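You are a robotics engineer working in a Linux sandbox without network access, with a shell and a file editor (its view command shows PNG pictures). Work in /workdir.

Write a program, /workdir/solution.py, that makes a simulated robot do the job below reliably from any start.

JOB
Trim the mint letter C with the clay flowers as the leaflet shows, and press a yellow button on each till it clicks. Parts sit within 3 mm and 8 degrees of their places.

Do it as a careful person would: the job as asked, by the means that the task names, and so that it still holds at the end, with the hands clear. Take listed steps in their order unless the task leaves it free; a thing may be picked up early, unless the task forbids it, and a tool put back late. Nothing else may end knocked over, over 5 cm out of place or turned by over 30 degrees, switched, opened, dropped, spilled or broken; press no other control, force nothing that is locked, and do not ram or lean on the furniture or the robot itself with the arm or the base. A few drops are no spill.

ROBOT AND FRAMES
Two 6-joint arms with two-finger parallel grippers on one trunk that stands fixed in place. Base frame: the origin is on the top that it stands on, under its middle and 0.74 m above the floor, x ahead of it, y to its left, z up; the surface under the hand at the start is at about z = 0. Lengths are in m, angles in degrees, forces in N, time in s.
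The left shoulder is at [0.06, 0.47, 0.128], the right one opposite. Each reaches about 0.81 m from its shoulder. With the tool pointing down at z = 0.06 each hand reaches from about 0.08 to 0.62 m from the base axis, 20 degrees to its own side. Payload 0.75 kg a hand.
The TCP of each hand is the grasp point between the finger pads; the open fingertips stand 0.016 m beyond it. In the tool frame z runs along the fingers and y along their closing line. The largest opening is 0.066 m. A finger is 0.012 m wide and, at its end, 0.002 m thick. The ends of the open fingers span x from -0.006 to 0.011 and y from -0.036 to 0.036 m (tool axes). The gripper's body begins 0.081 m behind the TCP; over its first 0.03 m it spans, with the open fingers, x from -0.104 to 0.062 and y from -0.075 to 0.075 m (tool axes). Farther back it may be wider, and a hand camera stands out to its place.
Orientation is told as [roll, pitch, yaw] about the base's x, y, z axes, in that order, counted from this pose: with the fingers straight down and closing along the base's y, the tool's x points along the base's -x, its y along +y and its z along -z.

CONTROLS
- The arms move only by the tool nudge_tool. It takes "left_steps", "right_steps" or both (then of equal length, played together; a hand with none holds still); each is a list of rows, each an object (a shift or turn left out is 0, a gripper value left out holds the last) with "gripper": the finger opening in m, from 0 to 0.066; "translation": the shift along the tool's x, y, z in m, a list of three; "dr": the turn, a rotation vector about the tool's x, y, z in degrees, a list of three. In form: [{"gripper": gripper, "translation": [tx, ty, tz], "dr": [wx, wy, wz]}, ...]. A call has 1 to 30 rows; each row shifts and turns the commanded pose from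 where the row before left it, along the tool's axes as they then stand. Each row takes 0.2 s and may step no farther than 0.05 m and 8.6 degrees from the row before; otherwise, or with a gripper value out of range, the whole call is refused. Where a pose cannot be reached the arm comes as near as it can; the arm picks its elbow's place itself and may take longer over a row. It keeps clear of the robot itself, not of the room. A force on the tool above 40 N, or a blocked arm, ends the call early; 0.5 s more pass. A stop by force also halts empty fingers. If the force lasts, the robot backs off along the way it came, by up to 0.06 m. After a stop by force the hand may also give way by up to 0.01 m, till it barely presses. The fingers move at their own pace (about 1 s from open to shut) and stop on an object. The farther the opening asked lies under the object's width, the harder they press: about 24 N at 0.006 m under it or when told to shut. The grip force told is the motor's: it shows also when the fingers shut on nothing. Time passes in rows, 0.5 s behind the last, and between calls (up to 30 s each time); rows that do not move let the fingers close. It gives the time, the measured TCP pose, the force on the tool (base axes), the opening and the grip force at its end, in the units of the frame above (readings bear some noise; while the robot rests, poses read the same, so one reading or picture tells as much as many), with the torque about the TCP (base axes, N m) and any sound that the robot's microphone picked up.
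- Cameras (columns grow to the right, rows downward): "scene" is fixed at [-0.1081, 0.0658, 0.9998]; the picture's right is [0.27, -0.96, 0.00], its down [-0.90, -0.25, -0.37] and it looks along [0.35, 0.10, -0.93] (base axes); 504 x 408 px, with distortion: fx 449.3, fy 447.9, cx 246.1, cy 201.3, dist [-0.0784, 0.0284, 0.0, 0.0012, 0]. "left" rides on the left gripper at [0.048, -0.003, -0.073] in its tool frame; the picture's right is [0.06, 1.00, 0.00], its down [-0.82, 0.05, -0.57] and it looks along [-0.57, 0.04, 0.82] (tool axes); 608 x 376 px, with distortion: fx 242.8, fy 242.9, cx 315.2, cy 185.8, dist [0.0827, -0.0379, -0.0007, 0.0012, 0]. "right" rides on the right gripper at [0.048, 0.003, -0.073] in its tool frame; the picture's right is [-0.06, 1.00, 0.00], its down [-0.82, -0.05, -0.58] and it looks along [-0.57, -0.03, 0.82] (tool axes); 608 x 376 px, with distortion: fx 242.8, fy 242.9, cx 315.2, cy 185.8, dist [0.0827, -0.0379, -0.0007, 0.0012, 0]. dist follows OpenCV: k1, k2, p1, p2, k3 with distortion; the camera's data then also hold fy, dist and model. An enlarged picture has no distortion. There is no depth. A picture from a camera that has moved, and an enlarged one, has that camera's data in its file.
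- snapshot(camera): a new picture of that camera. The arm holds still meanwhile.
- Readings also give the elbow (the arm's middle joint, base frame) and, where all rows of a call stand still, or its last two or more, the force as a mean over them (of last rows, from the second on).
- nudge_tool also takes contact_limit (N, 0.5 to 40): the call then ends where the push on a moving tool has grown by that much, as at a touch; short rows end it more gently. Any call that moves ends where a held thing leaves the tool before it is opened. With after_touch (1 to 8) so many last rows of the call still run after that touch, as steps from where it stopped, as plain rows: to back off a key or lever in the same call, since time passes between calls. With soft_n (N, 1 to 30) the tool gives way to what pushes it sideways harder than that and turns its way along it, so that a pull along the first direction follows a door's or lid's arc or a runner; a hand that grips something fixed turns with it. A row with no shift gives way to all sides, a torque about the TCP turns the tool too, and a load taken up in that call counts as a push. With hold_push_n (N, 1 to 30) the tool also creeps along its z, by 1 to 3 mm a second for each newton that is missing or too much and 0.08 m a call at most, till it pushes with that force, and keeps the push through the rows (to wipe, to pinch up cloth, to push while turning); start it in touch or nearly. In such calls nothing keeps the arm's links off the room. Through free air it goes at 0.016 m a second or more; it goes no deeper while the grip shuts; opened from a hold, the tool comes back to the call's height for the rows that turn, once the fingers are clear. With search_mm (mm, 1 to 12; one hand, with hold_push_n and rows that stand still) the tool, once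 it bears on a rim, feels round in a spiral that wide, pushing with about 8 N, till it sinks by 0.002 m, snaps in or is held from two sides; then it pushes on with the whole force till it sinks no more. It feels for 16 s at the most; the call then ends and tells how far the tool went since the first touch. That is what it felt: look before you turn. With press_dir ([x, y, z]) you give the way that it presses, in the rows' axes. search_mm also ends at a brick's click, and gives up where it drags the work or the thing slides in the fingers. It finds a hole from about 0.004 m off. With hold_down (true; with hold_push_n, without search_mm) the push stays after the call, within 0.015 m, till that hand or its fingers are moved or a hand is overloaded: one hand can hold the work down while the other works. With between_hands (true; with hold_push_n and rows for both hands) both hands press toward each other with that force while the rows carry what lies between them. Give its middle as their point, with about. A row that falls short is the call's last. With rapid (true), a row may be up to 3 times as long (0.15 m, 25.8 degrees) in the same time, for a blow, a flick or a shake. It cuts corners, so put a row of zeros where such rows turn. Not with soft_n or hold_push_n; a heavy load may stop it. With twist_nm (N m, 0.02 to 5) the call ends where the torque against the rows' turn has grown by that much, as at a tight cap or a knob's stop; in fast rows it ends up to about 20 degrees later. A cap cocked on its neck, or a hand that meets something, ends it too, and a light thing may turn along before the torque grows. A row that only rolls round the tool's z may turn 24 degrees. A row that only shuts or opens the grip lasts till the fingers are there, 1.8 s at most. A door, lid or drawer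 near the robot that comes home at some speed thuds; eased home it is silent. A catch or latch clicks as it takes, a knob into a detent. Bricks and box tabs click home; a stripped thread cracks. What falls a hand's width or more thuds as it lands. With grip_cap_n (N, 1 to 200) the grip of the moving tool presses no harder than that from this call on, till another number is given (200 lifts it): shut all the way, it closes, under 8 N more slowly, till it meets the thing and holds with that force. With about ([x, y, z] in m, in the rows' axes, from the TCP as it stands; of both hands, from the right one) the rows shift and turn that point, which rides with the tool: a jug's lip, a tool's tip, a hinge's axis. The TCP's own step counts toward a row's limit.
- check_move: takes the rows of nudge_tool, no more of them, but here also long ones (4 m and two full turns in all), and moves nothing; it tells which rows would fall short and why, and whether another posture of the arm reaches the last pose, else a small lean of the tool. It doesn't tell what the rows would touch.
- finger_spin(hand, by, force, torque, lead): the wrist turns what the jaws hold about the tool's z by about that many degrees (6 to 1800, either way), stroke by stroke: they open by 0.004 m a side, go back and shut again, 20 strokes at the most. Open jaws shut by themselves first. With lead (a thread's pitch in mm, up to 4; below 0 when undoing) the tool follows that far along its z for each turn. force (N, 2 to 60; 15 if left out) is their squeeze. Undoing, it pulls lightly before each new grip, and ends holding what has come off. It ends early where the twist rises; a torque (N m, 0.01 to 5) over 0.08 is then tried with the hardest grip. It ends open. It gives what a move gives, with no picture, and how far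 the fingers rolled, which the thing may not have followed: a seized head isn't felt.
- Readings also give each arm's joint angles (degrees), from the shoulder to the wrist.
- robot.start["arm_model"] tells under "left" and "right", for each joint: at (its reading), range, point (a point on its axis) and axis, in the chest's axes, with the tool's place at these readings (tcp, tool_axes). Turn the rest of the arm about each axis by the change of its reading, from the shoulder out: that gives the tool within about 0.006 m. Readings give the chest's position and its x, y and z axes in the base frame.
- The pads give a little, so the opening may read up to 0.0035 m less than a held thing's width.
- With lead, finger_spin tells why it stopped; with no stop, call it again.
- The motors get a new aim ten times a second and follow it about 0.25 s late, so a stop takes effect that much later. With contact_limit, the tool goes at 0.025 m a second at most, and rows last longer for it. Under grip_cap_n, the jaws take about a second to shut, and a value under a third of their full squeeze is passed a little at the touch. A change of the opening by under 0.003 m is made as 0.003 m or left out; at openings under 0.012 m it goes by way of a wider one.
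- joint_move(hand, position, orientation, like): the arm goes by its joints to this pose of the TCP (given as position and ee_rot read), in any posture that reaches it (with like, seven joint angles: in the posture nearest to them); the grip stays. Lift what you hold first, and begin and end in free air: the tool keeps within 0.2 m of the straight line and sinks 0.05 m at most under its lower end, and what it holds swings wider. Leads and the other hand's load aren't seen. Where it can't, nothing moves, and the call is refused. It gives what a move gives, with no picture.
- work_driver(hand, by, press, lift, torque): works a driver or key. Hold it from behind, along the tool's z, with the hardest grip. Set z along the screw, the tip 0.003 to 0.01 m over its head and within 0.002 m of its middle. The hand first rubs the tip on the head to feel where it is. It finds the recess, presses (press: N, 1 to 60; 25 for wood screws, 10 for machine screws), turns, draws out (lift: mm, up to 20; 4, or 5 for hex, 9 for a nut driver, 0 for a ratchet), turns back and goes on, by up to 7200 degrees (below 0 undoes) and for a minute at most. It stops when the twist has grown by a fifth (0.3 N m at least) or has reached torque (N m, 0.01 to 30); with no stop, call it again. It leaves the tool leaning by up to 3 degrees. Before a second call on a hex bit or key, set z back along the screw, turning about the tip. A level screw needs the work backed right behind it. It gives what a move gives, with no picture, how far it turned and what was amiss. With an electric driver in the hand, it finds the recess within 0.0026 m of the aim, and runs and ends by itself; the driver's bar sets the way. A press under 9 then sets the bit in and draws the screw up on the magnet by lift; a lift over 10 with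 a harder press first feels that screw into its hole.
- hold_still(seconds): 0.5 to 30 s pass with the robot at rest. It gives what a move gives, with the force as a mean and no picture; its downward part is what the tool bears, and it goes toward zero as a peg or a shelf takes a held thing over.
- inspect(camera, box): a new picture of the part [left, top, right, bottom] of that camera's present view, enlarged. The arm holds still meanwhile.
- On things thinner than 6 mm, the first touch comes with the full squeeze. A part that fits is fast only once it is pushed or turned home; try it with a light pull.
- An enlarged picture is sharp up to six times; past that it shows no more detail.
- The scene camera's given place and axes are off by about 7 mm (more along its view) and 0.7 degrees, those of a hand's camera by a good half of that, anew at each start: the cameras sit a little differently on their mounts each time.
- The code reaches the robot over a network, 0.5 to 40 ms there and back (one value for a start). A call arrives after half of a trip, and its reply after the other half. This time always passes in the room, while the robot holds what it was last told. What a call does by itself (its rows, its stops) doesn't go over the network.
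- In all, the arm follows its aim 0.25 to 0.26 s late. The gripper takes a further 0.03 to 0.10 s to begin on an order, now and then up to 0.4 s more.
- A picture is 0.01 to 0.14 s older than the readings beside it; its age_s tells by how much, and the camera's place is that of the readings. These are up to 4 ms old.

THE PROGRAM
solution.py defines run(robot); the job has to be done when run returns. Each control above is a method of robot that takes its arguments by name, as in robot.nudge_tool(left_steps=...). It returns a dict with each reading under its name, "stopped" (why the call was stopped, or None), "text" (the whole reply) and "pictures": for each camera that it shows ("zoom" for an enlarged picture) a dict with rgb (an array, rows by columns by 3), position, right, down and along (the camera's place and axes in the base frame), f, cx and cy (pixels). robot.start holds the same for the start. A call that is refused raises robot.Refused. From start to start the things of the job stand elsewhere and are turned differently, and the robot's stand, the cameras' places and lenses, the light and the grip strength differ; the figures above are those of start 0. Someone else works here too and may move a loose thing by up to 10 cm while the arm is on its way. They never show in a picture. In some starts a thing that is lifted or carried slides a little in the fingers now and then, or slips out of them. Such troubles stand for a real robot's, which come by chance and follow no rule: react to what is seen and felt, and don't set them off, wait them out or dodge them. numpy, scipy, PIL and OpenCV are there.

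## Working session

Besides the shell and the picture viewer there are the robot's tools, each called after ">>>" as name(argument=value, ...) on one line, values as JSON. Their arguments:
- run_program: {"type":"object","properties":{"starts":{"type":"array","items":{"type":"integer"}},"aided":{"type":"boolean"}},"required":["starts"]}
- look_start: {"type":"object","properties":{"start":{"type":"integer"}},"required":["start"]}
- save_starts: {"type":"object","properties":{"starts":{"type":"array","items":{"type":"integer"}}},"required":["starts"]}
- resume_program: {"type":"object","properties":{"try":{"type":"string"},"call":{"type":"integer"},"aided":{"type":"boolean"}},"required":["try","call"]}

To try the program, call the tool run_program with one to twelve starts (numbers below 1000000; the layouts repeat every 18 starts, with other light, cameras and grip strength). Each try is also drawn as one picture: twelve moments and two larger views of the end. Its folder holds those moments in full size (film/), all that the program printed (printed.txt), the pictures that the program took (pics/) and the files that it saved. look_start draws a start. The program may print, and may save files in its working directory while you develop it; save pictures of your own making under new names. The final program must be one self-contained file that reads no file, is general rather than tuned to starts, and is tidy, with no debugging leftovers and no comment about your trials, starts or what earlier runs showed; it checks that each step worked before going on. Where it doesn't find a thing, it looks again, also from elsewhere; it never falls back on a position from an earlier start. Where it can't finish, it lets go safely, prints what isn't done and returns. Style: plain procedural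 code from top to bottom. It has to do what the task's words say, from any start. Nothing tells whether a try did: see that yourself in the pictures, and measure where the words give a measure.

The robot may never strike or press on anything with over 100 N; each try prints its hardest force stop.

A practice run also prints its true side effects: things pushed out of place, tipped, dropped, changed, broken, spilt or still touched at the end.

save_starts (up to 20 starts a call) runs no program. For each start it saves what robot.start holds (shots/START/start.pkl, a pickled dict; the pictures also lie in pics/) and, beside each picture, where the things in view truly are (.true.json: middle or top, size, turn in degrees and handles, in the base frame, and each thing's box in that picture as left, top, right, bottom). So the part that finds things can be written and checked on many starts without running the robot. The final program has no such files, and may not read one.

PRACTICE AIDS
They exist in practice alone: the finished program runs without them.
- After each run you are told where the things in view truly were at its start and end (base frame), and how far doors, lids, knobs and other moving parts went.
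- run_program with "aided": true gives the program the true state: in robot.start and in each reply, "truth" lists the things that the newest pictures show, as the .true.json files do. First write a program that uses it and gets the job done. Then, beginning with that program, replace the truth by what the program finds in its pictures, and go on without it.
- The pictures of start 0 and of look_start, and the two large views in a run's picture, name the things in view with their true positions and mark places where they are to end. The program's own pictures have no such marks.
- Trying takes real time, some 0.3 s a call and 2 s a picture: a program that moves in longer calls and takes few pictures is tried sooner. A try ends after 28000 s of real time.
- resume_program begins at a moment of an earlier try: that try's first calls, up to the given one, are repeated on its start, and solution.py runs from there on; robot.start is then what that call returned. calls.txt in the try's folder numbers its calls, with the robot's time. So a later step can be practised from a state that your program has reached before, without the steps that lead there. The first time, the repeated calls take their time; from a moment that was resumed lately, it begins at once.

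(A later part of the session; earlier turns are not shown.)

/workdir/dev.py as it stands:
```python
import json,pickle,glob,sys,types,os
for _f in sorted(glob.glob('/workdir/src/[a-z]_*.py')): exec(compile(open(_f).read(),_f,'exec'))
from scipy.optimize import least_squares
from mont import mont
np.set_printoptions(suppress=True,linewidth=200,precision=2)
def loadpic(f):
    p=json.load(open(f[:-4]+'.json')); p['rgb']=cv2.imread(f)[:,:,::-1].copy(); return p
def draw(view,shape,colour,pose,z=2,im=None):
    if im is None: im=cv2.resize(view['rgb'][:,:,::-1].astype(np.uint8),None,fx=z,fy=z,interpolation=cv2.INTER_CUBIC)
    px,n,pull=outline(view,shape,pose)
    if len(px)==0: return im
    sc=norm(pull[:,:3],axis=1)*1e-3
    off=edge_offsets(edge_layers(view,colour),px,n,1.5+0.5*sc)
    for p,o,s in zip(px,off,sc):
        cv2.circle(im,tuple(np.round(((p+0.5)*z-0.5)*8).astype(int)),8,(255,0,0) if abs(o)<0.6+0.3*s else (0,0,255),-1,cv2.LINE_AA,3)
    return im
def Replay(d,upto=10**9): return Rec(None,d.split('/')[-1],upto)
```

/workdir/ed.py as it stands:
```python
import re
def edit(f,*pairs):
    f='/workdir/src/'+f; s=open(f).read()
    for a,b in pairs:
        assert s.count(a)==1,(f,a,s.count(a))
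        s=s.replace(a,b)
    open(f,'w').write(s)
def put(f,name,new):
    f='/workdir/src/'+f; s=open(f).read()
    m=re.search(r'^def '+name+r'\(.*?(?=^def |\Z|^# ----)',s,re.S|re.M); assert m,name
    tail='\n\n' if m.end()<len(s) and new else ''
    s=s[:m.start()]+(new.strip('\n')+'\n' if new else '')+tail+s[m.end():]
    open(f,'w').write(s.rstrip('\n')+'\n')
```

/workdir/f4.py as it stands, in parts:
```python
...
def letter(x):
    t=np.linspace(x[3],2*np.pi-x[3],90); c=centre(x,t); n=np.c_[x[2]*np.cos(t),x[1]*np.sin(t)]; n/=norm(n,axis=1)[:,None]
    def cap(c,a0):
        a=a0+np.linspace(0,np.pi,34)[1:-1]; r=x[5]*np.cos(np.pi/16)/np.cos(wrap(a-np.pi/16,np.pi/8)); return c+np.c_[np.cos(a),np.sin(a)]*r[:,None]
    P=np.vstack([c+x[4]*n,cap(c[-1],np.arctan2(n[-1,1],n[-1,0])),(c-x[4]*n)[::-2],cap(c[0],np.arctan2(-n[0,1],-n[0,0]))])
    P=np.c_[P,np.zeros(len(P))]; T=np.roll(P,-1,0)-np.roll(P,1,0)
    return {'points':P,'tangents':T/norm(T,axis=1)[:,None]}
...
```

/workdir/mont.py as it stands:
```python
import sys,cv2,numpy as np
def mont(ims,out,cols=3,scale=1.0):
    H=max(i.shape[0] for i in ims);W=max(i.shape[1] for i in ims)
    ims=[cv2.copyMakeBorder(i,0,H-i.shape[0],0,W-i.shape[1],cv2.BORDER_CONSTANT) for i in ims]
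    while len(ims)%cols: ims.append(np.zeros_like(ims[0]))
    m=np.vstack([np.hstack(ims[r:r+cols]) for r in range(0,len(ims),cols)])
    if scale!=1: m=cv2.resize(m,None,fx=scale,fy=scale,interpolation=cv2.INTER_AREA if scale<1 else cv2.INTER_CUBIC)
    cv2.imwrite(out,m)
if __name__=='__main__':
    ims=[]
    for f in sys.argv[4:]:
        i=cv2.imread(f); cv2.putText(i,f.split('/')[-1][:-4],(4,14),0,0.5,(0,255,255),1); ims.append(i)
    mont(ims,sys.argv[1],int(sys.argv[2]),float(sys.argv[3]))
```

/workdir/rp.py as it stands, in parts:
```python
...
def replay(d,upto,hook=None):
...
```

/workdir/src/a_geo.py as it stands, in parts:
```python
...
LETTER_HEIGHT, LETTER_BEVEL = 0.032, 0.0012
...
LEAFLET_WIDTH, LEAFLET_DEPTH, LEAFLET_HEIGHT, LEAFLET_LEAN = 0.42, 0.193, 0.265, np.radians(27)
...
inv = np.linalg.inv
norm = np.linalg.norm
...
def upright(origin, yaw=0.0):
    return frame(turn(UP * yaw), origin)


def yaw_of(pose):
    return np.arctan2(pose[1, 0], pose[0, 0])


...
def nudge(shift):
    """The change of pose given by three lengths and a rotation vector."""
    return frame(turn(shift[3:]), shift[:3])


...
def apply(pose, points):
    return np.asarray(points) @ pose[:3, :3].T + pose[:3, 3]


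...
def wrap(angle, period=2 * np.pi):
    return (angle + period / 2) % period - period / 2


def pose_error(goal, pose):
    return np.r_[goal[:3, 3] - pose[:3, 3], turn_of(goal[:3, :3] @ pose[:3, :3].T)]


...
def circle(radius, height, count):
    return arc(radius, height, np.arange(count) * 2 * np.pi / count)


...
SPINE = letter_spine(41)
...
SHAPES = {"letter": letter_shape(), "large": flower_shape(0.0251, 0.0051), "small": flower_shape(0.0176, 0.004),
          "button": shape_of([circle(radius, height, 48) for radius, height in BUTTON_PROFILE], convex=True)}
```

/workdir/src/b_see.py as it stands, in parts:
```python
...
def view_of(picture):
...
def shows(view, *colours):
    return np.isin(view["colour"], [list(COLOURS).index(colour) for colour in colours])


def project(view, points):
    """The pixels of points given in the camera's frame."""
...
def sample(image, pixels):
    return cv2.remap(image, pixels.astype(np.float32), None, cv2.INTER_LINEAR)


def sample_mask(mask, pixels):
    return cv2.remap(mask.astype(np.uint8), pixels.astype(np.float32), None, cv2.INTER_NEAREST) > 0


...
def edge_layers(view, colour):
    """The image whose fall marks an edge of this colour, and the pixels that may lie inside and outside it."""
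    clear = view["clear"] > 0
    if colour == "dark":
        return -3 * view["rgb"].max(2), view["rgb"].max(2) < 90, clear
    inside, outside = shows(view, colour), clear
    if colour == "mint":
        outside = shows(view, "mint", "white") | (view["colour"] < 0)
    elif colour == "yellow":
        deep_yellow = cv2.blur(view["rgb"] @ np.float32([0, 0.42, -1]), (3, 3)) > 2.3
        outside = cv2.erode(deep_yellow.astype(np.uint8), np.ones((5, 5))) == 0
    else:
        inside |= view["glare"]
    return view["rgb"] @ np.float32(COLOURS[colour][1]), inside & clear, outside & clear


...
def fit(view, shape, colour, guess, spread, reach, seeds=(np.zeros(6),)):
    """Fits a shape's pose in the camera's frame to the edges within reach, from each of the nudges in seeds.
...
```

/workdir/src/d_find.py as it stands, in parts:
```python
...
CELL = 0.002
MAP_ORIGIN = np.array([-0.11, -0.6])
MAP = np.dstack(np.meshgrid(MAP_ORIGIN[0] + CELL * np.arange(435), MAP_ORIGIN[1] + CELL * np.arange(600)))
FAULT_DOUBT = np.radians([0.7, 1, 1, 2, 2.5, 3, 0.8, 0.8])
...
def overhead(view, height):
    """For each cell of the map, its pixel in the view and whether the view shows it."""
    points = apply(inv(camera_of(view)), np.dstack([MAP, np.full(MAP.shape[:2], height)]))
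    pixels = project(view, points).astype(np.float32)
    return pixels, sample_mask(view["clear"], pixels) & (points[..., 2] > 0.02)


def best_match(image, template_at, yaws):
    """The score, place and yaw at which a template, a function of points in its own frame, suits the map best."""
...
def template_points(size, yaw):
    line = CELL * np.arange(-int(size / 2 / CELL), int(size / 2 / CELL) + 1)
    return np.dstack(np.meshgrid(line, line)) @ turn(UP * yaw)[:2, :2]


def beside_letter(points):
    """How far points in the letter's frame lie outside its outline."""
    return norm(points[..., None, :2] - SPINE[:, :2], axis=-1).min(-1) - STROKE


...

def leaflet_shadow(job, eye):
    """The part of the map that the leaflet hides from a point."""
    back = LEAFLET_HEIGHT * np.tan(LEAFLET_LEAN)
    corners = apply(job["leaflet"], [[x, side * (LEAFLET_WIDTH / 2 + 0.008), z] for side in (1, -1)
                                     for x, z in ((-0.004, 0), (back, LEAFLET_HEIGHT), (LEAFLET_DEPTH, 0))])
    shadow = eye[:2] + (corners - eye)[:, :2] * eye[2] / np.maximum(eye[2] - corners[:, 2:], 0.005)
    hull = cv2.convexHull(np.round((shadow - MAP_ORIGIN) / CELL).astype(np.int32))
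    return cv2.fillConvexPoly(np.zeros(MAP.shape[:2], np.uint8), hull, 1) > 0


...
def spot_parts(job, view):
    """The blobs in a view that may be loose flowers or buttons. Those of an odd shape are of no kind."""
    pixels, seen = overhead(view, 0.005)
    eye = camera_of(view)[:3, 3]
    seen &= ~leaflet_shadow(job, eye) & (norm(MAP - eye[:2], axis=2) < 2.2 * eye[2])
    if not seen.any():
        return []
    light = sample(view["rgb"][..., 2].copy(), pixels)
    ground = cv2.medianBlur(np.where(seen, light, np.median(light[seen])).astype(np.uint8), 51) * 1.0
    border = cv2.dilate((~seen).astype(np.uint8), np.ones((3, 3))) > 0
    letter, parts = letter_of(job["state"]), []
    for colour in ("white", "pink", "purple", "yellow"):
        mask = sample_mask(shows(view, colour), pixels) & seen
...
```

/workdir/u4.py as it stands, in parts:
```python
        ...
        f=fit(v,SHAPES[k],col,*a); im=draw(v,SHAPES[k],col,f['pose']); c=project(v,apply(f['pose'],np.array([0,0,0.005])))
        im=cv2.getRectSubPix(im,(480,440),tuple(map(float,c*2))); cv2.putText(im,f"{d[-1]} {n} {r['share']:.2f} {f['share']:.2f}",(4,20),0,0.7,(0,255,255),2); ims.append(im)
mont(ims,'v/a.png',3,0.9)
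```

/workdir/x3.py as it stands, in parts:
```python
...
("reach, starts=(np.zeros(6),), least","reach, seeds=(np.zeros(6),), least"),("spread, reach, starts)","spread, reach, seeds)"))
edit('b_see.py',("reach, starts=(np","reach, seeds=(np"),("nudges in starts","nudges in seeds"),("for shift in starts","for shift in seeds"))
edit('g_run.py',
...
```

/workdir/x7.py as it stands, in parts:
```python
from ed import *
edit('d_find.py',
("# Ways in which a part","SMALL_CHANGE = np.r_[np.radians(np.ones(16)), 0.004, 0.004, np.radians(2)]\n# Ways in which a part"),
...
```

```bash
cd /workdir && cat fake.py; cat y1.py; cat tail.py; cat src/z_log.py; cat rp.py
```

```text
# offline replay of a clean run from its pictures alone (readings derived from the camera's place)
exec(open('/workdir/dev.py').read())
class Fake:
    Refused=KeyError
    def __init__(s,d,start):
        s.start=start; s.n=0; s.k=0; s.last=start; s.arms=None
        s.f=[f for f in sorted(glob.glob(f'/workdir/runs/{d}/pics/*.png'),key=lambda f:(int(os.path.basename(f).split('_')[0]),f)) if not os.path.basename(f).startswith('000')]
    def reading(s,hand):
        r=dict(s.last,stopped=None)
        if s.k<len(s.f):
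            p=json.load(open(s.f[s.k][:-4]+'.json')); arm=s.arms[hand]
            if s.f[s.k].endswith(hand+'.png'):
                tool=frame(squared_up([p['right'],p['down'],p['along']]),p['position'])@inv(s.mount[hand])
                j=inverse(arm,tool,inverse(arm,arm['aim'],arm['joints'])); t=tool@inv(FINGERTIPS)
            else:
                j=inverse(arm,arm['aim'],arm['joints']); t=arm['aim']@inv(FINGERTIPS)
            r[hand+'_position']=t[:3,3]; r[hand+'_ee_rot']=Rotation.from_matrix(t[:3,:3]@POINTING_DOWN).as_euler('xyz',degrees=True); r[hand+'_joint angles']=np.insert(np.degrees(j),2,0)
        return r
    def nudge_tool(s,**kw):
        hand=list(kw)[0][:-6]; arm=s.arms[hand]; j=inverse(arm,arm['aim'],arm['path end']); t=arm['aim']@inv(FINGERTIPS)
        s.last=r=dict(s.last,stopped=None); r[hand+'_position']=t[:3,3]; r[hand+'_ee_rot']=Rotation.from_matrix(t[:3,:3]@POINTING_DOWN).as_euler('xyz',degrees=True); r[hand+'_joint angles']=np.insert(np.degrees(j),2,0)
        return r
    def joint_move(s,**kw): return s.last
    def snapshot(s,camera):
        f=s.f[s.k]; assert f.endswith(camera+'.png'),(f,camera); s.n=int(os.path.basename(f).split('_')[0]); s.k+=1
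        return {'pictures':{camera:loadpic(f)}}
def offline(d,start):
    global ROBOT,look,follow
    R=ROBOT=Fake(d,start); job=new_job(R); R.arms=job['arms']; R.mount={h:a['mount'].copy() for h,a in R.arms.items()}
    if not hasattr(offline,'l'): offline.l=look; offline.f=follow
    def look(arm,*a):
        take_readings(arm,R.reading(arm['hand'])); v=offline.l(arm,*a); v['n']=R.n; return v
    def follow(arm,path,*a,**k): arm['path end']=path[-1]; offline.f(arm,path,*a,**k); arm['lag'][:]=0; arm['aim']=arm['aim'] if arm['aim'] is not None else arm['read pose']
    return job
exec(open('/workdir/fake.py').read())
start=with_rgb(load_log('runs/027_start907')[0][2]); QUIET=True
job=offline('026_start907',start)
_o=observe
def observe(job,view,kind,*a,**k):
    n=len(_LINES); r=_o(job,view,kind,*a,**k); s=job['state']
    if ' 0.0 0 0.0' not in [l for l in _LINES[-2:] if 'fit' in l][-1]: print(view['n'],view['arm']['hand'],[l for l in _LINES[-2:] if 'fit' in l][-1].split('fit')[1],r is not None,np.round(np.degrees(s[8*HANDS.index(view['arm']['hand']):][:8]),1),np.round(s[16:18]*1e3),round(np.degrees(s[18])))
    return r
_c=calibrate_mount
def calibrate_mount(arm,v):
    m=arm['mount'].copy(); _c(arm,v); e=pose_error(arm['mount'],m); print('mount',arm['hand'],arm['calibrated'],e[:3]*1e3,np.degrees(e[3:]))
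_f=find_leaflet
def find_leaflet(job,v): _f(job,v); print('leaflet',None if job['leaflet'] is None else (job['leaflet'][:2,3],np.degrees(yaw_of(job['leaflet']))))
try: survey(job)
except AssertionError as e: print(e)

_run=run
def run(robot):
    global ROBOT
    ROBOT=robot=robot if isinstance(robot,Rec) else Rec(robot,*RESUME)
    try: _run(robot)
    except Exception: print(_tb.format_exc()[-700:])
    robot.save(); save_dbg()


import pickle as _pickle, time as _time, traceback as _tb, glob as _glob, os as _os
def load_log(d):
    log=_pickle.load(open(d+'/log.pkl','rb')); files=sorted(_glob.glob(d+'/pics/*.png'),key=lambda f:(int(_os.path.basename(f).split('_')[0]),f)); k=0
    need=[(c,r['pictures'][c]) for n,kw,r in log for c in sorted(r.get('pictures') or {}) if 'file' not in r['pictures'][c]]
    for (c,p),f in zip(need,files[len(files)-len(need):]):
        assert f.endswith(c+'.png'),(f,c); p['file']=_os.path.abspath(f)
    return log
def with_rgb(r):
    for p in (r.get('pictures') or {}).values():
        if 'rgb' not in p: p['rgb']=cv2.imread(p['file'])[:,:,::-1].copy()
    return r
class Done(BaseException): pass
class Rec:
    """Logs all calls; with (dir, upto) the first calls are answered from that run's log."""
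    def __init__(s,robot,d=None,upto=0):
        s._r=robot; s.old=load_log('/workdir/runs/'+d) if d else None; s.upto=min(upto,len(s.old)-1) if d else 0
        s.start=with_rgb(s.old[0][2]) if d else robot.start
        s.Refused=robot.Refused if robot is not None else KeyError
        s.log=[('start',{},s.start)]; s.n=0; s.last=s.start; s.truth=s.start.get('truth'); s.notes=[]
    def __getattr__(s,name):
        def call(**kw):
            if s.n<s.upto:
                if s.old[s.n+1][0]!=name: raise Done(s.n+1,name,s.old[s.n+1][0])
                r=with_rgb(s.old[s.n+1][2])
            elif s._r is None: raise Done(s.n+1,name)
            else: r=getattr(s._r,name)(**kw)
            s.n+=1
            s.log.append((name,kw,r))
            if 'left_position' in r: s.last=r
            if r.get('truth') is not None: s.truth=r['truth']
            return r
        return call
    def save(s):
        if s._r is None: return
        out=[(n,kw,{k:(v if k!='pictures' else {c:{a:b for a,b in p.items() if a!='rgb'} for c,p in v.items()}) for k,v in r.items()}) for n,kw,r in s.log]
        _pickle.dump(out,open('log.pkl','wb')); _pickle.dump(s.notes,open('notes.pkl','wb'))
np.set_printoptions(suppress=True,linewidth=200,precision=2)
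ROBOT=None
_LINES=[]
def dbg(*a):
    if not a: return
    _LINES.append(' '.join(str(x) for x in [getattr(ROBOT,'n','')]+[round(float(x),4) if isinstance(x,(float,np.floating)) else x for x in a]))
    if getattr(ROBOT,'_r',None) is None and not globals().get('QUIET'): print(_LINES[-1])
def save_dbg():
    open('dbg.txt','w').write('\n'.join(_LINES)+'\n')
import resource; resource.setrlimit(resource.RLIMIT_DATA,(1700<<20,1700<<20))
# replay a run with its own solution.py up to a call; leaves JOB and the last views
import sys,pickle,glob,os,types,json
from scipy.optimize import least_squares
from mont import mont
def replay(d,upto,hook=None):
    src=open(f'/workdir/runs/{d}/solution.py').read().split('\nRESUME=')[0]
    G={'QUIET':True}; exec(compile(src,d,'exec'),G)
    R=G['ROBOT']=G['Rec'](None,d,upto); nj=G['new_job']; lk=G['look']; G['VIEWS']={}
    def new_job(r): G['JOB']=nj(r); return G['JOB']
    def look(*a,**k): v=lk(*a,**k); G['VIEWS'][R.n]=v; G['VIEWS'].pop(R.n-30,None); [G['VIEWS'].pop(k) for k in list(G['VIEWS']) if k<R.n-30]; [p.pop('rgb',None) for p in R.log[-1][2]['pictures'].values()]; return v
    G['new_job']=new_job; G['look']=look; G['print']=lambda *a:None
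    if hook: hook(G)
    try: G['run'](R)
    except G['Done'] as e: pass
    G['print']=print
    return G
```

```bash
cd /workdir && python3 - <<'E'
import json,glob,numpy as np
for s in range(18):
    P={}
    for f in glob.glob(f'shots/{s}/pics/*.true.json'):
        for o in json.load(open(f))['things']:
            P[tuple(np.round(o['centre'],3))]=o.get('name')
    a=np.array([k for k,v in P.items() if 'leaflet' not in v])
    L=[k for k,v in P.items() if 'letter' in v]
    print(s,len(a),'letter',[float(x) for x in L[0][:2]] if L else None,'xmin',a[a[:,0].argmin(),:2],'xmax',a[a[:,0].argmax(),:2],'y',a[:,1].min(),a[:,1].max())
E
```

```text
0 13 letter [0.35, 0.059] xmin [ 0.079 -0.195] xmax [ 0.511 -0.199] y -0.233 0.391
1 13 letter [0.24, -0.087] xmin [-0.029 -0.291] xmax [0.275 0.137] y -0.291 0.288
2 13 letter [0.264, -0.025] xmin [ 0.079 -0.071] xmax [ 0.416 -0.201] y -0.303 0.25
3 13 letter [0.311, -0.026] xmin [ 0.121 -0.002] xmax [ 0.471 -0.159] y -0.305 0.252
4 13 letter [0.316, -0.067] xmin [0.146 0.056] xmax [0.432 0.247] y -0.352 0.247
5 13 letter [0.249, -0.045] xmin [ 0.084 -0.173] xmax [ 0.424 -0.411] y -0.411 0.211
6 13 letter [0.364, -0.01] xmin [0.163 0.164] xmax [0.507 0.027] y -0.359 0.238
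7 13 letter [0.3, -0.041] xmin [0.097 0.043] xmax [ 0.459 -0.03 ] y -0.43 0.291
8 13 letter [0.341, -0.069] xmin [ 0.089 -0.231] xmax [0.469 0.147] y -0.25 0.298
9 12 letter [0.285, -0.106] xmin [-0.032 -0.214] xmax [0.381 0.017] y -0.352 0.156
10 13 letter [0.28, -0.009] xmin [ 0.064 -0.276] xmax [ 0.49  -0.263] y -0.391 0.199
11 13 letter [0.365, -0.171] xmin [ 0.187 -0.076] xmax [ 0.419 -0.422] y -0.422 0.268
12 13 letter [0.309, -0.029] xmin [ 0.053 -0.151] xmax [0.44  0.022] y -0.316 0.311
13 13 letter [0.283, -0.072] xmin [0.109 0.163] xmax [ 0.614 -0.304] y -0.304 0.32
14 13 letter [0.233, 0.039] xmin [0.122 0.19 ] xmax [ 0.465 -0.207] y -0.339 0.35
15 13 letter [0.22, -0.075] xmin [ 0.069 -0.204] xmax [ 0.454 -0.33 ] y -0.33 0.213
16 13 letter [0.357, 0.055] xmin [ 0.008 -0.125] xmax [0.44  0.294] y -0.282 0.294
17 13 letter [0.351, -0.089] xmin [0.065 0.122] xmax [ 0.379 -0.427] y -0.427 0.242
```

```bash
cd /workdir && cat > z1.py <<'E'
exec(open('/workdir/dev.py').read()); QUIET=True
from rp import replay
CAP=[]
def hook(G):
    f=G['fit']
    def fit2(view,shape,colour,guess,spread,reach,seeds=(np.zeros(6),)):
        r=f(view,shape,colour,guess,spread,reach,seeds)
        if colour=='mint' and G['ROBOT'].n>=198:
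            CAP.append((G['ROBOT'].n,{k:v for k,v in view.items() if k not in('arm',)},guess,spread,reach,r))
        return r
    G['fit']=fit2
replay('028_start915',269,hook)
pickle.dump(CAP,open('cap915.pkl','wb'))
ims=[];done=set()
for n,v,g,s,reach,r in CAP:
    if n in (228,232,236,238,242,250) and n not in done:
        done.add(n); im=draw(v,SHAPES['letter'],'mint',r['pose'],2)[:520,200:1000]; cv2.putText(im,f"{n} {r['share']:.2f}",(4,24),0,0.8,(0,255,255),2); ims.append(im)
mont(ims,'v/a.png',2,1)
E
python3 z1.py
```

```text
(no output)
```

View /workdir/v/a.png

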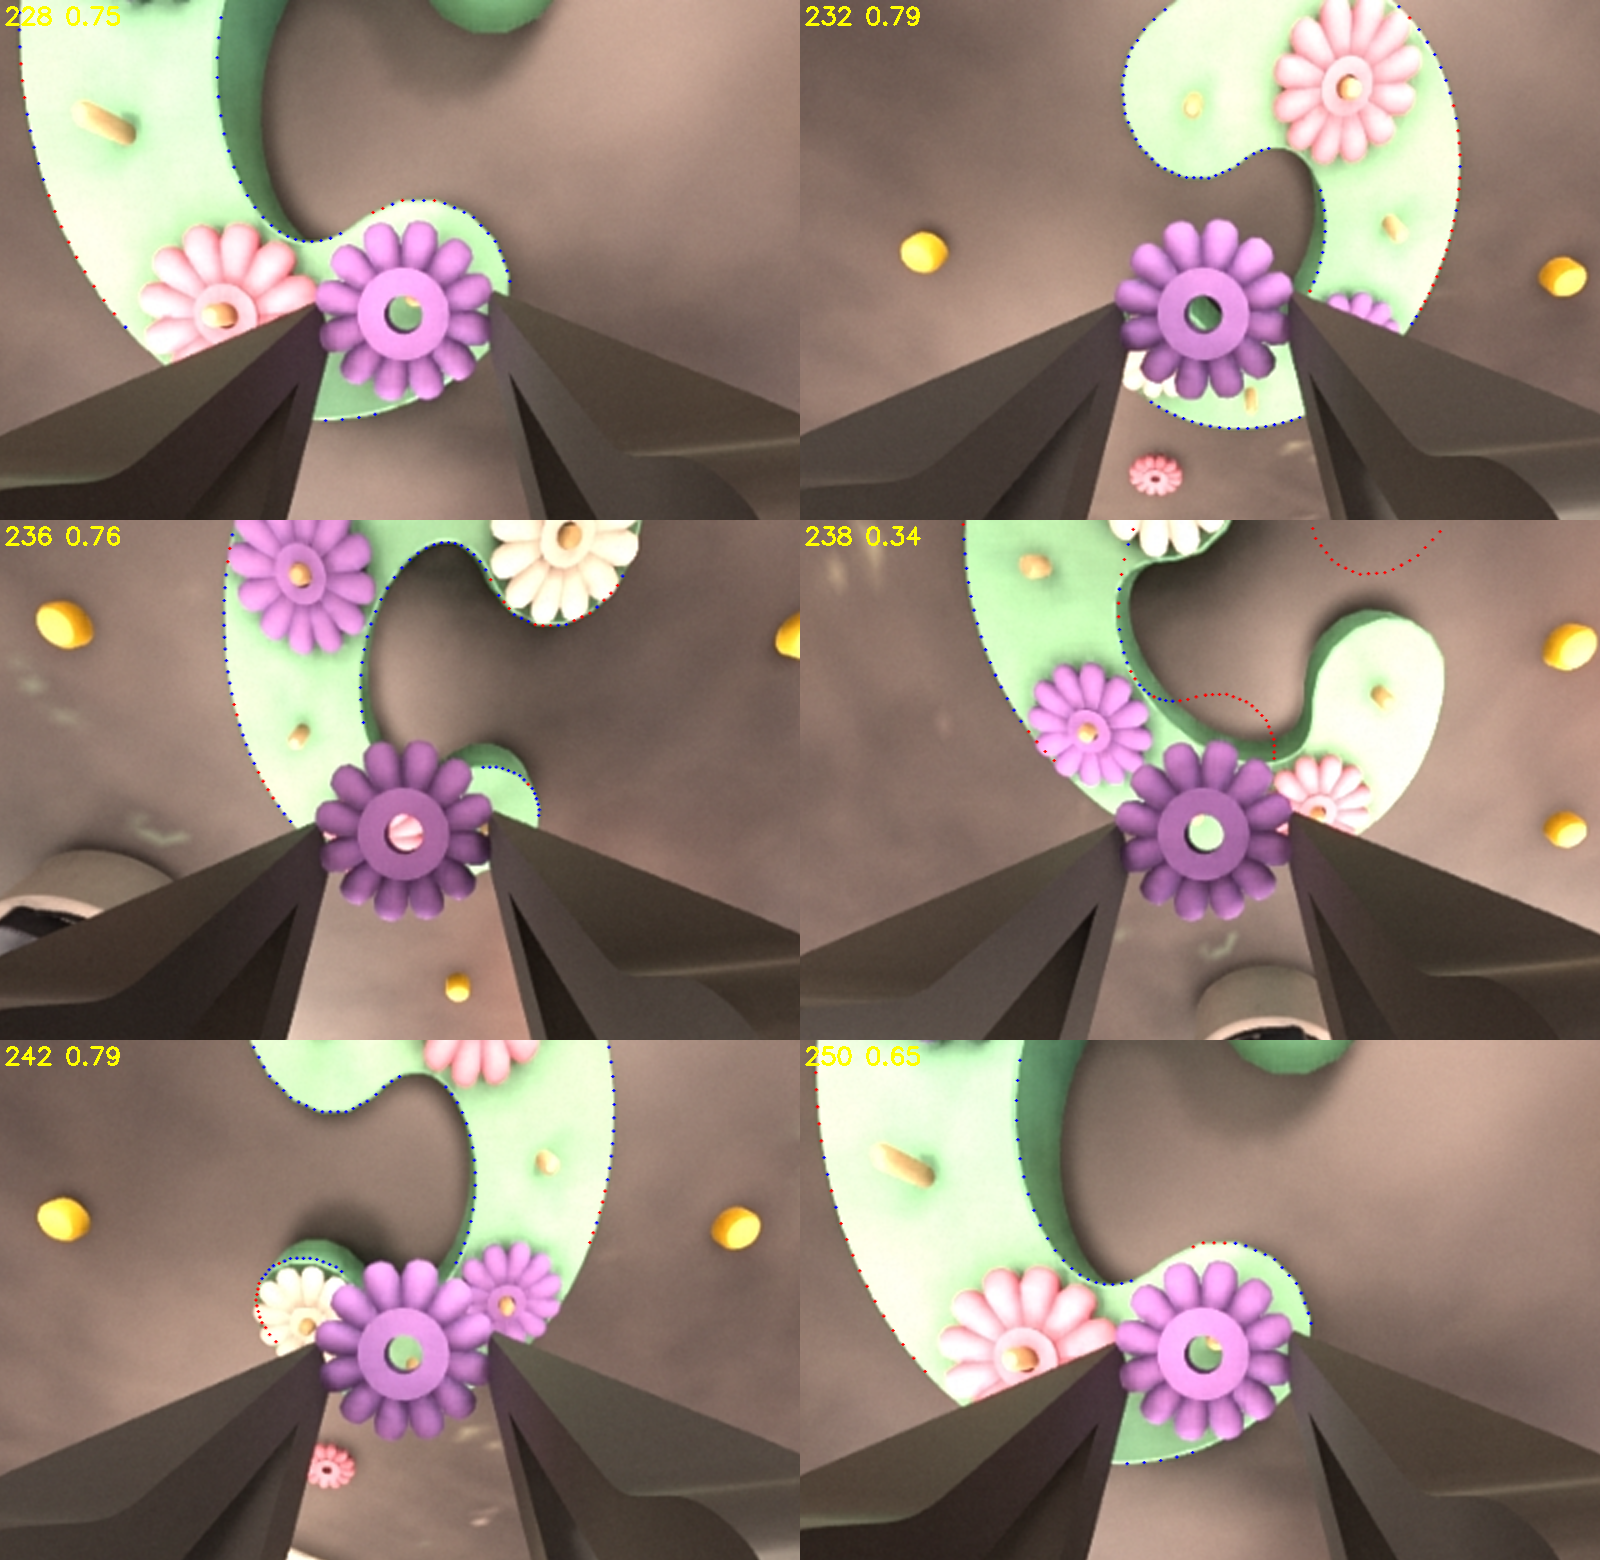

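```bash
cd /workdir && nproc && free -g | head -2 && ls runs | cut -c1-3 | uniq -c | tail -6 && cat > z2.py <<'E'
# capture a subsample of fits (file name, clear mask, guess...) from a run for offline tests
import sys
exec(open('/workdir/dev.py').read()); QUIET=True
from rp import replay
import zlib
d=sys.argv[1]; CAP=[]
def hook(G):
    f=G['fit']
    def fit2(view,shape,colour,guess,spread,reach,seeds=(np.zeros(6),)):
        r=f(view,shape,colour,guess,spread,reach,seeds); R=G['ROBOT']
        if colour in('mint','white') and 'file' in view:
            kind=[k for k,s in G['SHAPES'].items() if s is shape][0]
            CAP.append(dict(n=R.n,file=view['file'],clear=np.packbits(view['clear']>0),kind=kind,colour=colour,guess=guess,spread=spread,reach=reach,seeds=seeds,r=r))
        return r
    G['fit']=fit2
    vo=G['view_of']
    G['view_of']=lambda p: dict(vo(p),file=p.get('file'))
try: replay(d,330,hook)
except Exception as e: print(d,'err',e)
for c in CAP: c['clear']=zlib.compress(c['clear'].tobytes())
pickle.dump(CAP,open(f'caps/{d}.pkl','wb')); print(d,len(CAP))
E
mkdir -p caps; time (ls runs | grep -E '^(024|025|028)' | OMP_NUM_THREADS=1 OPENBLAS_NUM_THREADS=1 xargs -P 2 -n 1 python3 z2.py)
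```

```text
2
               total        used        free      shared  buff/cache   available
Mem:               3           0           3           0           0           3
      1 023
     12 024
     12 025
     12 026
      1 027
     12 028
024_start37 210
024_start36 230
024_start38 211
024_start39 237
024_start41 257
024_start40 175
024_start42 221
024_start43 217
024_start44 192
024_start45 169
024_start46 240
024_start47 175
025_start48 264
025_start49 201
025_start50 212
025_start51 244
025_start52 191
025_start53 207
025_start55 206
025_start58 219
025_start61 212
025_start63 200
025_start64 215
025_start65 211
028_start907 279
028_start912 268
028_start913 204
028_start914 357
028_start915 224
028_start916 194
028_start918 238
028_start917 175
028_start920 212
Still running in the background as job /tmp/bash_jobs.1000/7f0802127ebd (pid 8525).
```

```bash
cd /workdir && sleep 60; ls caps | wc -l; cat > z3.py <<'E'
exec(open('/workdir/dev.py').read()); QUIET=True
import zlib
def cview(c):
    v=view_of(loadpic(c['file'])); sh=v['clear'].shape
    v['clear']=np.unpackbits(np.frombuffer(zlib.decompress(c['clear']),np.uint8))[:sh[0]*sh[1]].reshape(sh); return v
if __name__=='__main__':
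  for f in sorted(glob.glob('caps/*.pkl')):
    C=pickle.load(open(f,'rb')); out={}
    for col in ('mint','white'):
        px=[]
        for c in [c for c in C if c['colour']==col and c['r']['share']>0.6 and c['r']['count']>30][::3]:
            v=cview(c)
            P=np.vstack([SPINE+d for d in ([0.015,0,0],[-0.015,0,0],[0,0.015,0],[0,-0.015,0])]) if col=='mint' else np.vstack([circle(r,0.008,40) for r in (0.008,0.012)])
            q=project(v,apply(c['r']['pose'],P))[None]; ok=sample_mask(v['clear'],q)[0]
            px.append(np.c_[sample(v['rgb'],q)[0],sample_mask(shows(v,col),q)[0]][ok])
        if not px: out[col]=''; continue
        px=np.vstack(px); g=px[px[:,:3].max(1)>248]
        if len(g)<10: out[col]=f'{col} glare 0'; continue
        d=g[:,1]-g[:,0]; b=g[:,1]-g[:,2]; bad=g[g[:,3]==0]
        out[col]=f"{col} glare {len(g)/len(px):.2f} wrong {len(bad)/len(px):.2f} G-R {np.percentile(d,[2,50,98]).round()} G-B {np.percentile(b,[2,50,98]).round()}"
    print(f[5:-4],out['mint'],'|',out['white'])
E
python3 z3.py
```

```text
36
024_start36 mint glare 0.25 wrong 0.00 G-R [26. 59. 78.] G-B [-0. 28. 50.] | white glare 0.18 wrong 0.00 G-R [-6. -1.  1.] G-B [-0.  3. 11.]
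024_start37 mint glare 0.07 wrong 0.00 G-R [71. 75. 79.] G-B [43. 47. 50.] | white glare 0.04 wrong 0.00 G-R [-16.  -4.   0.] G-B [ 1.  9. 15.]
024_start38 mint glare 0.09 wrong 0.00 G-R [64. 76. 84.] G-B [23. 37. 47.] | white glare 0.04 wrong 0.00 G-R [-1.  2. 10.] G-B [-0.  0.  8.]
024_start39 mint glare 0.19 wrong 0.00 G-R [20. 57. 74.] G-B [10. 42. 57.] | white glare 0.06 wrong 0.00 G-R [-23.  -0.   2.] G-B [-1.  6. 74.]
024_start40 mint glare 0 | white glare 0.24 wrong 0.00 G-R [-8.  1.  5.] G-B [ 1.  6. 15.]
024_start41 mint glare 0.25 wrong 0.00 G-R [26. 58. 71.] G-B [ 8. 37. 50.] | white glare 0.20 wrong 0.00 G-R [-15.  -9.  -1.] G-B [ 7. 14. 20.]
024_start42 mint glare 0.22 wrong 0.00 G-R [38. 60. 73.] G-B [17. 39. 52.] | white glare 0.18 wrong 0.00 G-R [-16.  -1.   1.] G-B [-0.  4. 16.]
024_start43 mint glare 0.40 wrong 0.02 G-R [14. 41. 74.] G-B [-1. 10. 46.] | white glare 0.34 wrong 0.00 G-R [-11.  -0.   1.] G-B [-1. 11. 24.]
024_start44 mint glare 0.44 wrong 0.00 G-R [48. 61. 74.] G-B [28. 46. 60.] | white glare 0.33 wrong 0.00 G-R [-9. -1.  1.] G-B [-0.  9. 23.]
024_start45 mint glare 0.17 wrong 0.00 G-R [32. 66. 85.] G-B [-8.  8. 25.] | white glare 0.02 wrong 0.00 G-R [ 6. 10. 14.] G-B [-9. -7. -2.]
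024_start46 mint glare 0.10 wrong 0.00 G-R [64. 72. 77.] G-B [41. 45. 54.] | white glare 0.15 wrong 0.00 G-R [-11.  -5.   0.] G-B [ 0. 17. 21.]
024_start47 mint glare 0.02 wrong 0.00 G-R [23. 68. 78.] G-B [38. 46. 51.] | white glare 0.09 wrong 0.00 G-R [-16. -12.  -1.] G-B [ 5. 14. 18.]
025_start48 mint glare 0.54 wrong 0.01 G-R [17. 47. 74.] G-B [11. 38. 62.] | white glare 0.29 wrong 0.00 G-R [-18.  -1.   1.] G-B [-0. 14. 29.]
025_start49 mint glare 0.09 wrong 0.00 G-R [60. 66. 72.] G-B [25. 32. 38.] | white glare 0.05 wrong 0.00 G-R [-10.  -0.   1.] G-B [-1.  1.  7.]
025_start50 mint glare 0.23 wrong 0.00 G-R [61. 73. 80.] G-B [38. 48. 53.] | white glare 0.32 wrong 0.00 G-R [-16.  -4.   0.] G-B [ 0. 10. 17.]
025_start51 mint glare 0.07 wrong 0.00 G-R [31. 65. 82.] G-B [32. 45. 50.] | white glare 0.16 wrong 0.00 G-R [-16. -10.   0.] G-B [ 0. 15. 17.]
025_start52 mint glare 0.27 wrong 0.00 G-R [28. 42. 64.] G-B [15. 26. 48.] | white glare 0.49 wrong 0.00 G-R [-8.  0.  6.] G-B [-1.  4. 21.]
025_start53 mint glare 0.06 wrong 0.00 G-R [66. 69. 74.] G-B [37. 41. 44.] | white glare 0
025_start55 mint glare 0.21 wrong 0.00 G-R [63. 74. 80.] G-B [24. 35. 42.] | white glare 0.09 wrong 0.00 G-R [-14.  -0.   2.] G-B [-4.  0. 15.]
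025_start58 mint glare 0.37 wrong 0.00 G-R [29. 62. 79.] G-B [ 4. 38. 56.] | white glare 0.64 wrong 0.00 G-R [-21.  -4.   1.] G-B [-0. 14. 24.]
025_start61 mint glare 0 | white glare 0
025_start63 mint glare 0.21 wrong 0.00 G-R [48. 62. 83.] G-B [ 1. 19. 32.] | white glare 0.22 wrong 0.00 G-R [-8. -1.  0.] G-B [-0.  1.  5.]
025_start64 mint glare 0 | white glare 0.01 wrong 0.00 G-R [-16.  -3.  -2.] G-B [ 9. 10. 19.]
025_start65 mint glare 0.21 wrong 0.00 G-R [37. 55. 72.] G-B [29. 42. 67.] | white glare 0.04 wrong 0.00 G-R [-36.  -1.   0.] G-B [ 4. 15. 37.]
028_start907 mint glare 0.30 wrong 0.00 G-R [54. 69. 77.] G-B [30. 45. 51.] | white glare 0.37 wrong 0.00 G-R [-14.  -3.   0.] G-B [-0.  9. 17.]
028_start912 mint glare 0.07 wrong 0.00 G-R [47. 66. 77.] G-B [ 9. 32. 55.] | white glare 0
028_start913 mint glare 0.42 wrong 0.00 G-R [56. 68. 81.] G-B [13. 24. 38.] | white glare 0.02 wrong 0.00 G-R [-4. -1.  0.] G-B [-0.  0.  5.]
028_start914 mint glare 0.67 wrong 0.00 G-R [42. 65. 87.] G-B [ 0. 25. 47.] | white glare 0.27 wrong 0.00 G-R [-1.  0.  5.] G-B [-1.  1. 12.]
028_start915 mint glare 0.50 wrong 0.08 G-R [-0. 26. 81.] G-B [20. 38. 63.] | white glare 0.90 wrong 0.00 G-R [-38.  -0.   1.] G-B [-0. 15. 36.]
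028_start916 mint glare 0 | white glare 0.27 wrong 0.00 G-R [-9. -1.  3.] G-B [ 0.  8. 14.]
028_start917 mint glare 0.52 wrong 0.00 G-R [35. 59. 80.] G-B [ 7. 29. 49.] | white glare 0.26 wrong 0.00 G-R [-11.  -1.   0.] G-B [ 1. 13. 17.]
028_start918 mint glare 0.29 wrong 0.00 G-R [33. 50. 68.] G-B [13. 26. 44.] | white glare 0.17 wrong 0.00 G-R [-14.  -1.   1.] G-B [ 0.  6. 16.]
028_start919 mint glare 0.17 wrong 0.00 G-R [10. 70. 76.] G-B [28. 49. 53.] | white glare 0.44 wrong 0.00 G-R [-7. -0.  1.] G-B [-0.  7. 14.]
028_start920 mint glare 0.02 wrong 0.00 G-R [52. 63. 72.] G-B [48. 52. 60.] | white glare 0.29 wrong 0.00 G-R [-18.  -4.   1.] G-B [ 1. 21. 27.]
028_start921 mint glare 0.34 wrong 0.09 G-R [ 4. 42. 81.] G-B [-1.  6. 49.] | white glare 0.53 wrong 0.00 G-R [-19.  -0.   1.] G-B [-1.  1. 20.]
028_start922 mint glare 0.01 wrong 0.00 G-R [59. 62. 76.] G-B [31. 32. 46.] | white glare 0.07 wrong 0.00 G-R [-8.  5.  9.] G-B [-2.  1.  8.]
```

```bash
cd /workdir && cat > z4.py <<'E'
exec(open('/workdir/z3.py').read().split("if __name__")[0])
old=edge_layers
def new(view,colour):
    a,i,o=old(view,colour)
    return a,i|(view['glare']&(view['clear']>0)),o
rows=[]
for f in sorted(glob.glob('caps/*.pkl'))[int(sys.argv[1])::2]:
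    C=[c for c in pickle.load(open(f,'rb')) if c['colour']=='mint' and c['r']['count']>0]
    for c in C:
        v=cview(c)
        if not (v['glare']&(v['clear']>0)&~shows(v,'mint')).any(): continue
        edge_layers=new; r=fit(v,SHAPES['letter'],'mint',c['guess'],c['spread'],c['reach']); o=c['r']
        e=pose_error(r['pose'],o['pose'])
        rows.append((f[5:-4],c['n'],o['share'],o['count'],r['share'],r['count'],norm(e[:3])*1e3,np.degrees(norm(e[3:])),r['shift']@inv(c['spread'])@r['shift']))
pickle.dump(rows,open(f'z4_{sys.argv[1]}.pkl','wb'))
E
export OMP_NUM_THREADS=1 OPENBLAS_NUM_THREADS=1; time (python3 z4.py 0 & python3 z4.py 1; wait); python3 - <<'E'
import pickle,numpy as np
R=pickle.load(open('/workdir/z4_0.pkl','rb'))+pickle.load(open('/workdir/z4_1.pkl','rb'))
a=np.array([r[2:] for r in R],float); print(len(a))
g=a[:,0]>=0.85
print('good before',g.sum(),'still',(a[g,2]>=0.85).sum(),'pose diff pct',np.percentile(a[g,4],[50,90,99,100]).round(2))
print('mid before',((a[:,0]>=0.6)&~g).sum(),'now good',((a[:,0]>=0.6)&~g&(a[:,2]>=0.85)).sum())
for r in R:
    if (r[4]>=0.6 and r[5]>=15 and (r[2]<0.6 or r[6]>0.7)) or r[4]<r[2]-0.05: print(r[:2],np.round(r[2:],2))
E
```

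```text
2031
good before 1937 still 1937 pose diff pct [0.   0.   0.03 0.16]
mid before 44 now good 29
('028_start915', 33) [  0.32  48.     0.91 137.     0.73   0.35   8.85]
('028_start915', 38) [ 0.19 13.    0.99 69.    5.86  1.14  8.13]
('028_start915', 38) [1.50e-01 2.70e+01 9.70e-01 1.75e+02 3.80e-01 3.30e-01 1.00e+00]
('028_start915', 129) [ 0.48 21.    0.84 36.    0.28  0.12  2.47]
('028_start915', 198) [ 0.59 42.    1.   72.    0.42  0.77  7.71]
('028_start915', 198) [8.0000e-02 5.0000e+00 0.0000e+00 0.0000e+00 1.0396e+02 7.7040e+01
 7.9790e+01]
('028_start915', 236) [ 0.62 58.    0.5  44.   11.55  7.66 15.82]
('028_start915', 240) [2.5000e-01 2.2000e+01 1.9000e-01 1.1000e+01 5.6420e+01 4.1470e+01
 2.7377e+02]
('028_start915', 242) [ 0.78 63.    0.73 56.    6.99  5.38  2.34]
('028_start915', 244) [3.0000e-01 2.9000e+01 1.0000e-02 1.0000e+00 1.1217e+02 4.7570e+01
 1.2500e+00]
('028_start915', 246) [3.100e-01 1.100e+01 4.000e-02 2.000e+00 5.958e+01 1.284e+01 1.490e+00]
('028_start917', 212) [ 0.22  6.    0.71 25.   11.07 23.79  3.39]
('028_start917', 212) [ 0.09  4.    0.71 24.   51.02  7.15  3.25]
('028_start919', 234) [ 0.14 10.    0.09  6.   80.85 26.82  3.51]
('028_start921', 33) [  0.59  96.     0.99 162.     0.82   0.48   3.82]
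('028_start921', 38) [  0.29  49.     0.99 166.     0.8    0.55   3.2 ]
('028_start921', 38) [ 0.16  6.    1.   39.    6.13  0.78  1.84]
('028_start921', 124) [ 0.58 11.    1.   19.    0.14  0.07  2.  ]
('024_start43', 40) [ 0.2  20.    0.97 90.    7.73  1.18  7.9 ]
('024_start43', 114) [ 0.6  37.    1.   60.    0.43  0.34  2.32]
('025_start58', 38) [ 0.55 49.    0.97 86.    0.17  0.14 10.1 ]
('028_start914', 312) [ 0.3  14.    0.    0.   87.13 37.03 34.88]
real	1m39.246s
user	3m0.116s
sys	0m10.306s
```

```bash
cd /workdir && python3 - <<'E'
from ed import *
edit('b_see.py',
('''    inside, outside = shows(view, colour), clear
    if colour == "mint":
        outside = shows(view, "mint", "white") | (view["colour"] < 0)
    elif colour == "yellow":
        deep_yellow = cv2.blur(view["rgb"] @ np.float32([0, 0.42, -1]), (3, 3)) > 2.3
        outside = cv2.erode(deep_yellow.astype(np.uint8), np.ones((5, 5))) == 0
    else:
        inside |= view["glare"]
''','''    inside, outside = shows(view, colour) | (view["glare"] & (colour != "yellow")), clear
    if colour == "mint":
        outside = shows(view, "mint", "white") | (view["colour"] < 0)
    elif colour == "yellow":
        deep_yellow = cv2.blur(view["rgb"] @ np.float32([0, 0.42, -1]), (3, 3)) > 2.3
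        outside = cv2.erode(deep_yellow.astype(np.uint8), np.ones((5, 5))) == 0
'''))
edit('d_find.py',
('''def leaflet_shadow(job, eye):
    """The part of the map that the leaflet hides from a point."""''','''def leaflet_shadow(job, eye, height):
    """The part of the map, taken at this height, that is seen in line with the leaflet from a point."""'''),
("* eye[2] / np.maximum(eye[2] - corners[:, 2:], 0.005)","* (eye[2] - height) / np.maximum(eye[2] - corners[:, 2:], 0.005)"),
("leaflet_shadow(job, eye) &","leaflet_shadow(job, eye, 0) &"),
("MAP_ORIGIN = np.array([-0.11, -0.6])","MAP_ORIGIN = np.array([-0.19, -0.6])"),
("np.arange(435)","np.arange(475)"))
E
cat > z5.py <<'E'
exec(open('/workdir/z3.py').read().split("if __name__")[0])
rng=np.random.default_rng(1); rows=[]
def template_at(yaw):
    gap = beside_letter(template_points(0.24, yaw))
    return np.where(gap < 0, 1, np.where(gap < 0.012, -0.5, 0))
YAWS=np.radians(np.arange(0,360,6)); T={y:template_at(y) for y in YAWS}
for f in sorted(glob.glob('caps/*.pkl'))[int(sys.argv[1])::2]:
    s=int(f.split('start')[1][:-4])%18; th={}
    for g in glob.glob(f'shots/{s}/pics/*.true.json'):
        for o in json.load(open(g))['things']: th[o['name']]=o
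    L=th['pegged cee letter']; letter=upright([*L['centre'][:2],LETTER_HEIGHT],np.radians(L['yaw']))
    F=th['leaflet']; job={'leaflet':upright([*F['centre'][:2],0],np.radians(F['yaw']+90))@upright([-LEAFLET_DEPTH/2,0,0])}
    C=[c for c in pickle.load(open(f,'rb')) if c['colour']=='mint' and c['r']['count']>10 and 'zoom' not in c['file']]
    C=list({c['n'] if c['n']>38 else c['file']:c for c in C}.values())
    for k,c in enumerate(C):
        if c['n']>38 and k%4 and '915' not in f: continue
        v=cview(c); r=fit(v,SHAPES['letter'],'mint',c['guess'],c['spread'],c['reach'])
        if r['share']<0.85 or r['count']<58: continue
        cam=letter@inv(r['pose']); camera_of=lambda view:cam
        job2={'leaflet':nudge(np.r_[rng.normal(0,0.01,2),0,0,0,rng.normal(0,0.02)])@job['leaflet']}
        pixels,seen=overhead(v,LETTER_HEIGHT)
        mint = sample_mask(shows(v, "mint"), pixels) & seen
        table = sample_mask(shows(v, "white") | (v["colour"] < 0), pixels) & seen
        paper = table & (sample(v["rgb"][..., 1].copy(), pixels) > 170)
        glare=sample_mask(v['glare'],pixels)&seen; sh=leaflet_shadow(job2,cam[:3,3],LETTER_HEIGHT)
        res=[]
        for im in (mint*1.0-table-paper*0.5, np.where(mint|glare,1.0,-1.0*table)*~sh):
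            _,p,y=best_match(im,T.get,YAWS); res.append(norm(p-letter[:2,3])<0.012 and abs(wrap(y-yaw_of(letter)))<0.18)
        rows.append((f[5:-4],c['n'],r['count'],*res))
pickle.dump(rows,open(f'z5_{sys.argv[1]}.pkl','wb'))
E
export OMP_NUM_THREADS=1 OPENBLAS_NUM_THREADS=1; time (python3 z5.py 0 & python3 z5.py 1; wait); python3 - <<'E'
import pickle,numpy as np,collections
R=pickle.load(open('/workdir/z5_0.pkl','rb'))+pickle.load(open('/workdir/z5_1.pkl','rb'))
a=np.array([r[1:] for r in R],float)
for m in (a[:,0]<=38,a[:,0]>38): print(m.sum(),a[m,2:].sum(0),(a[m,2:].max(1)).sum())
print('old only',[r[:3] for r in R if r[3] and not r[4]]); print('new only',collections.Counter(r[0] for r in R if r[4] and not r[3]))
E
```

```text
325 [258. 265.] 267.0
187 [138. 142.] 146.0
old only [('024_start36', 38, np.int64(155)), ('028_start907', 196, np.int64(67)), ('024_start47', 33, np.int64(109)), ('024_start47', 319, np.int64(64)), ('025_start58', 114, np.int64(71)), ('025_start58', 126, np.int64(71))]
new only Counter({'028_start915': 9, '028_start921': 6, '024_start43': 1, '024_start45': 1})
real	5m6.819s
user	9m55.524s
sys	0m9.703s
```

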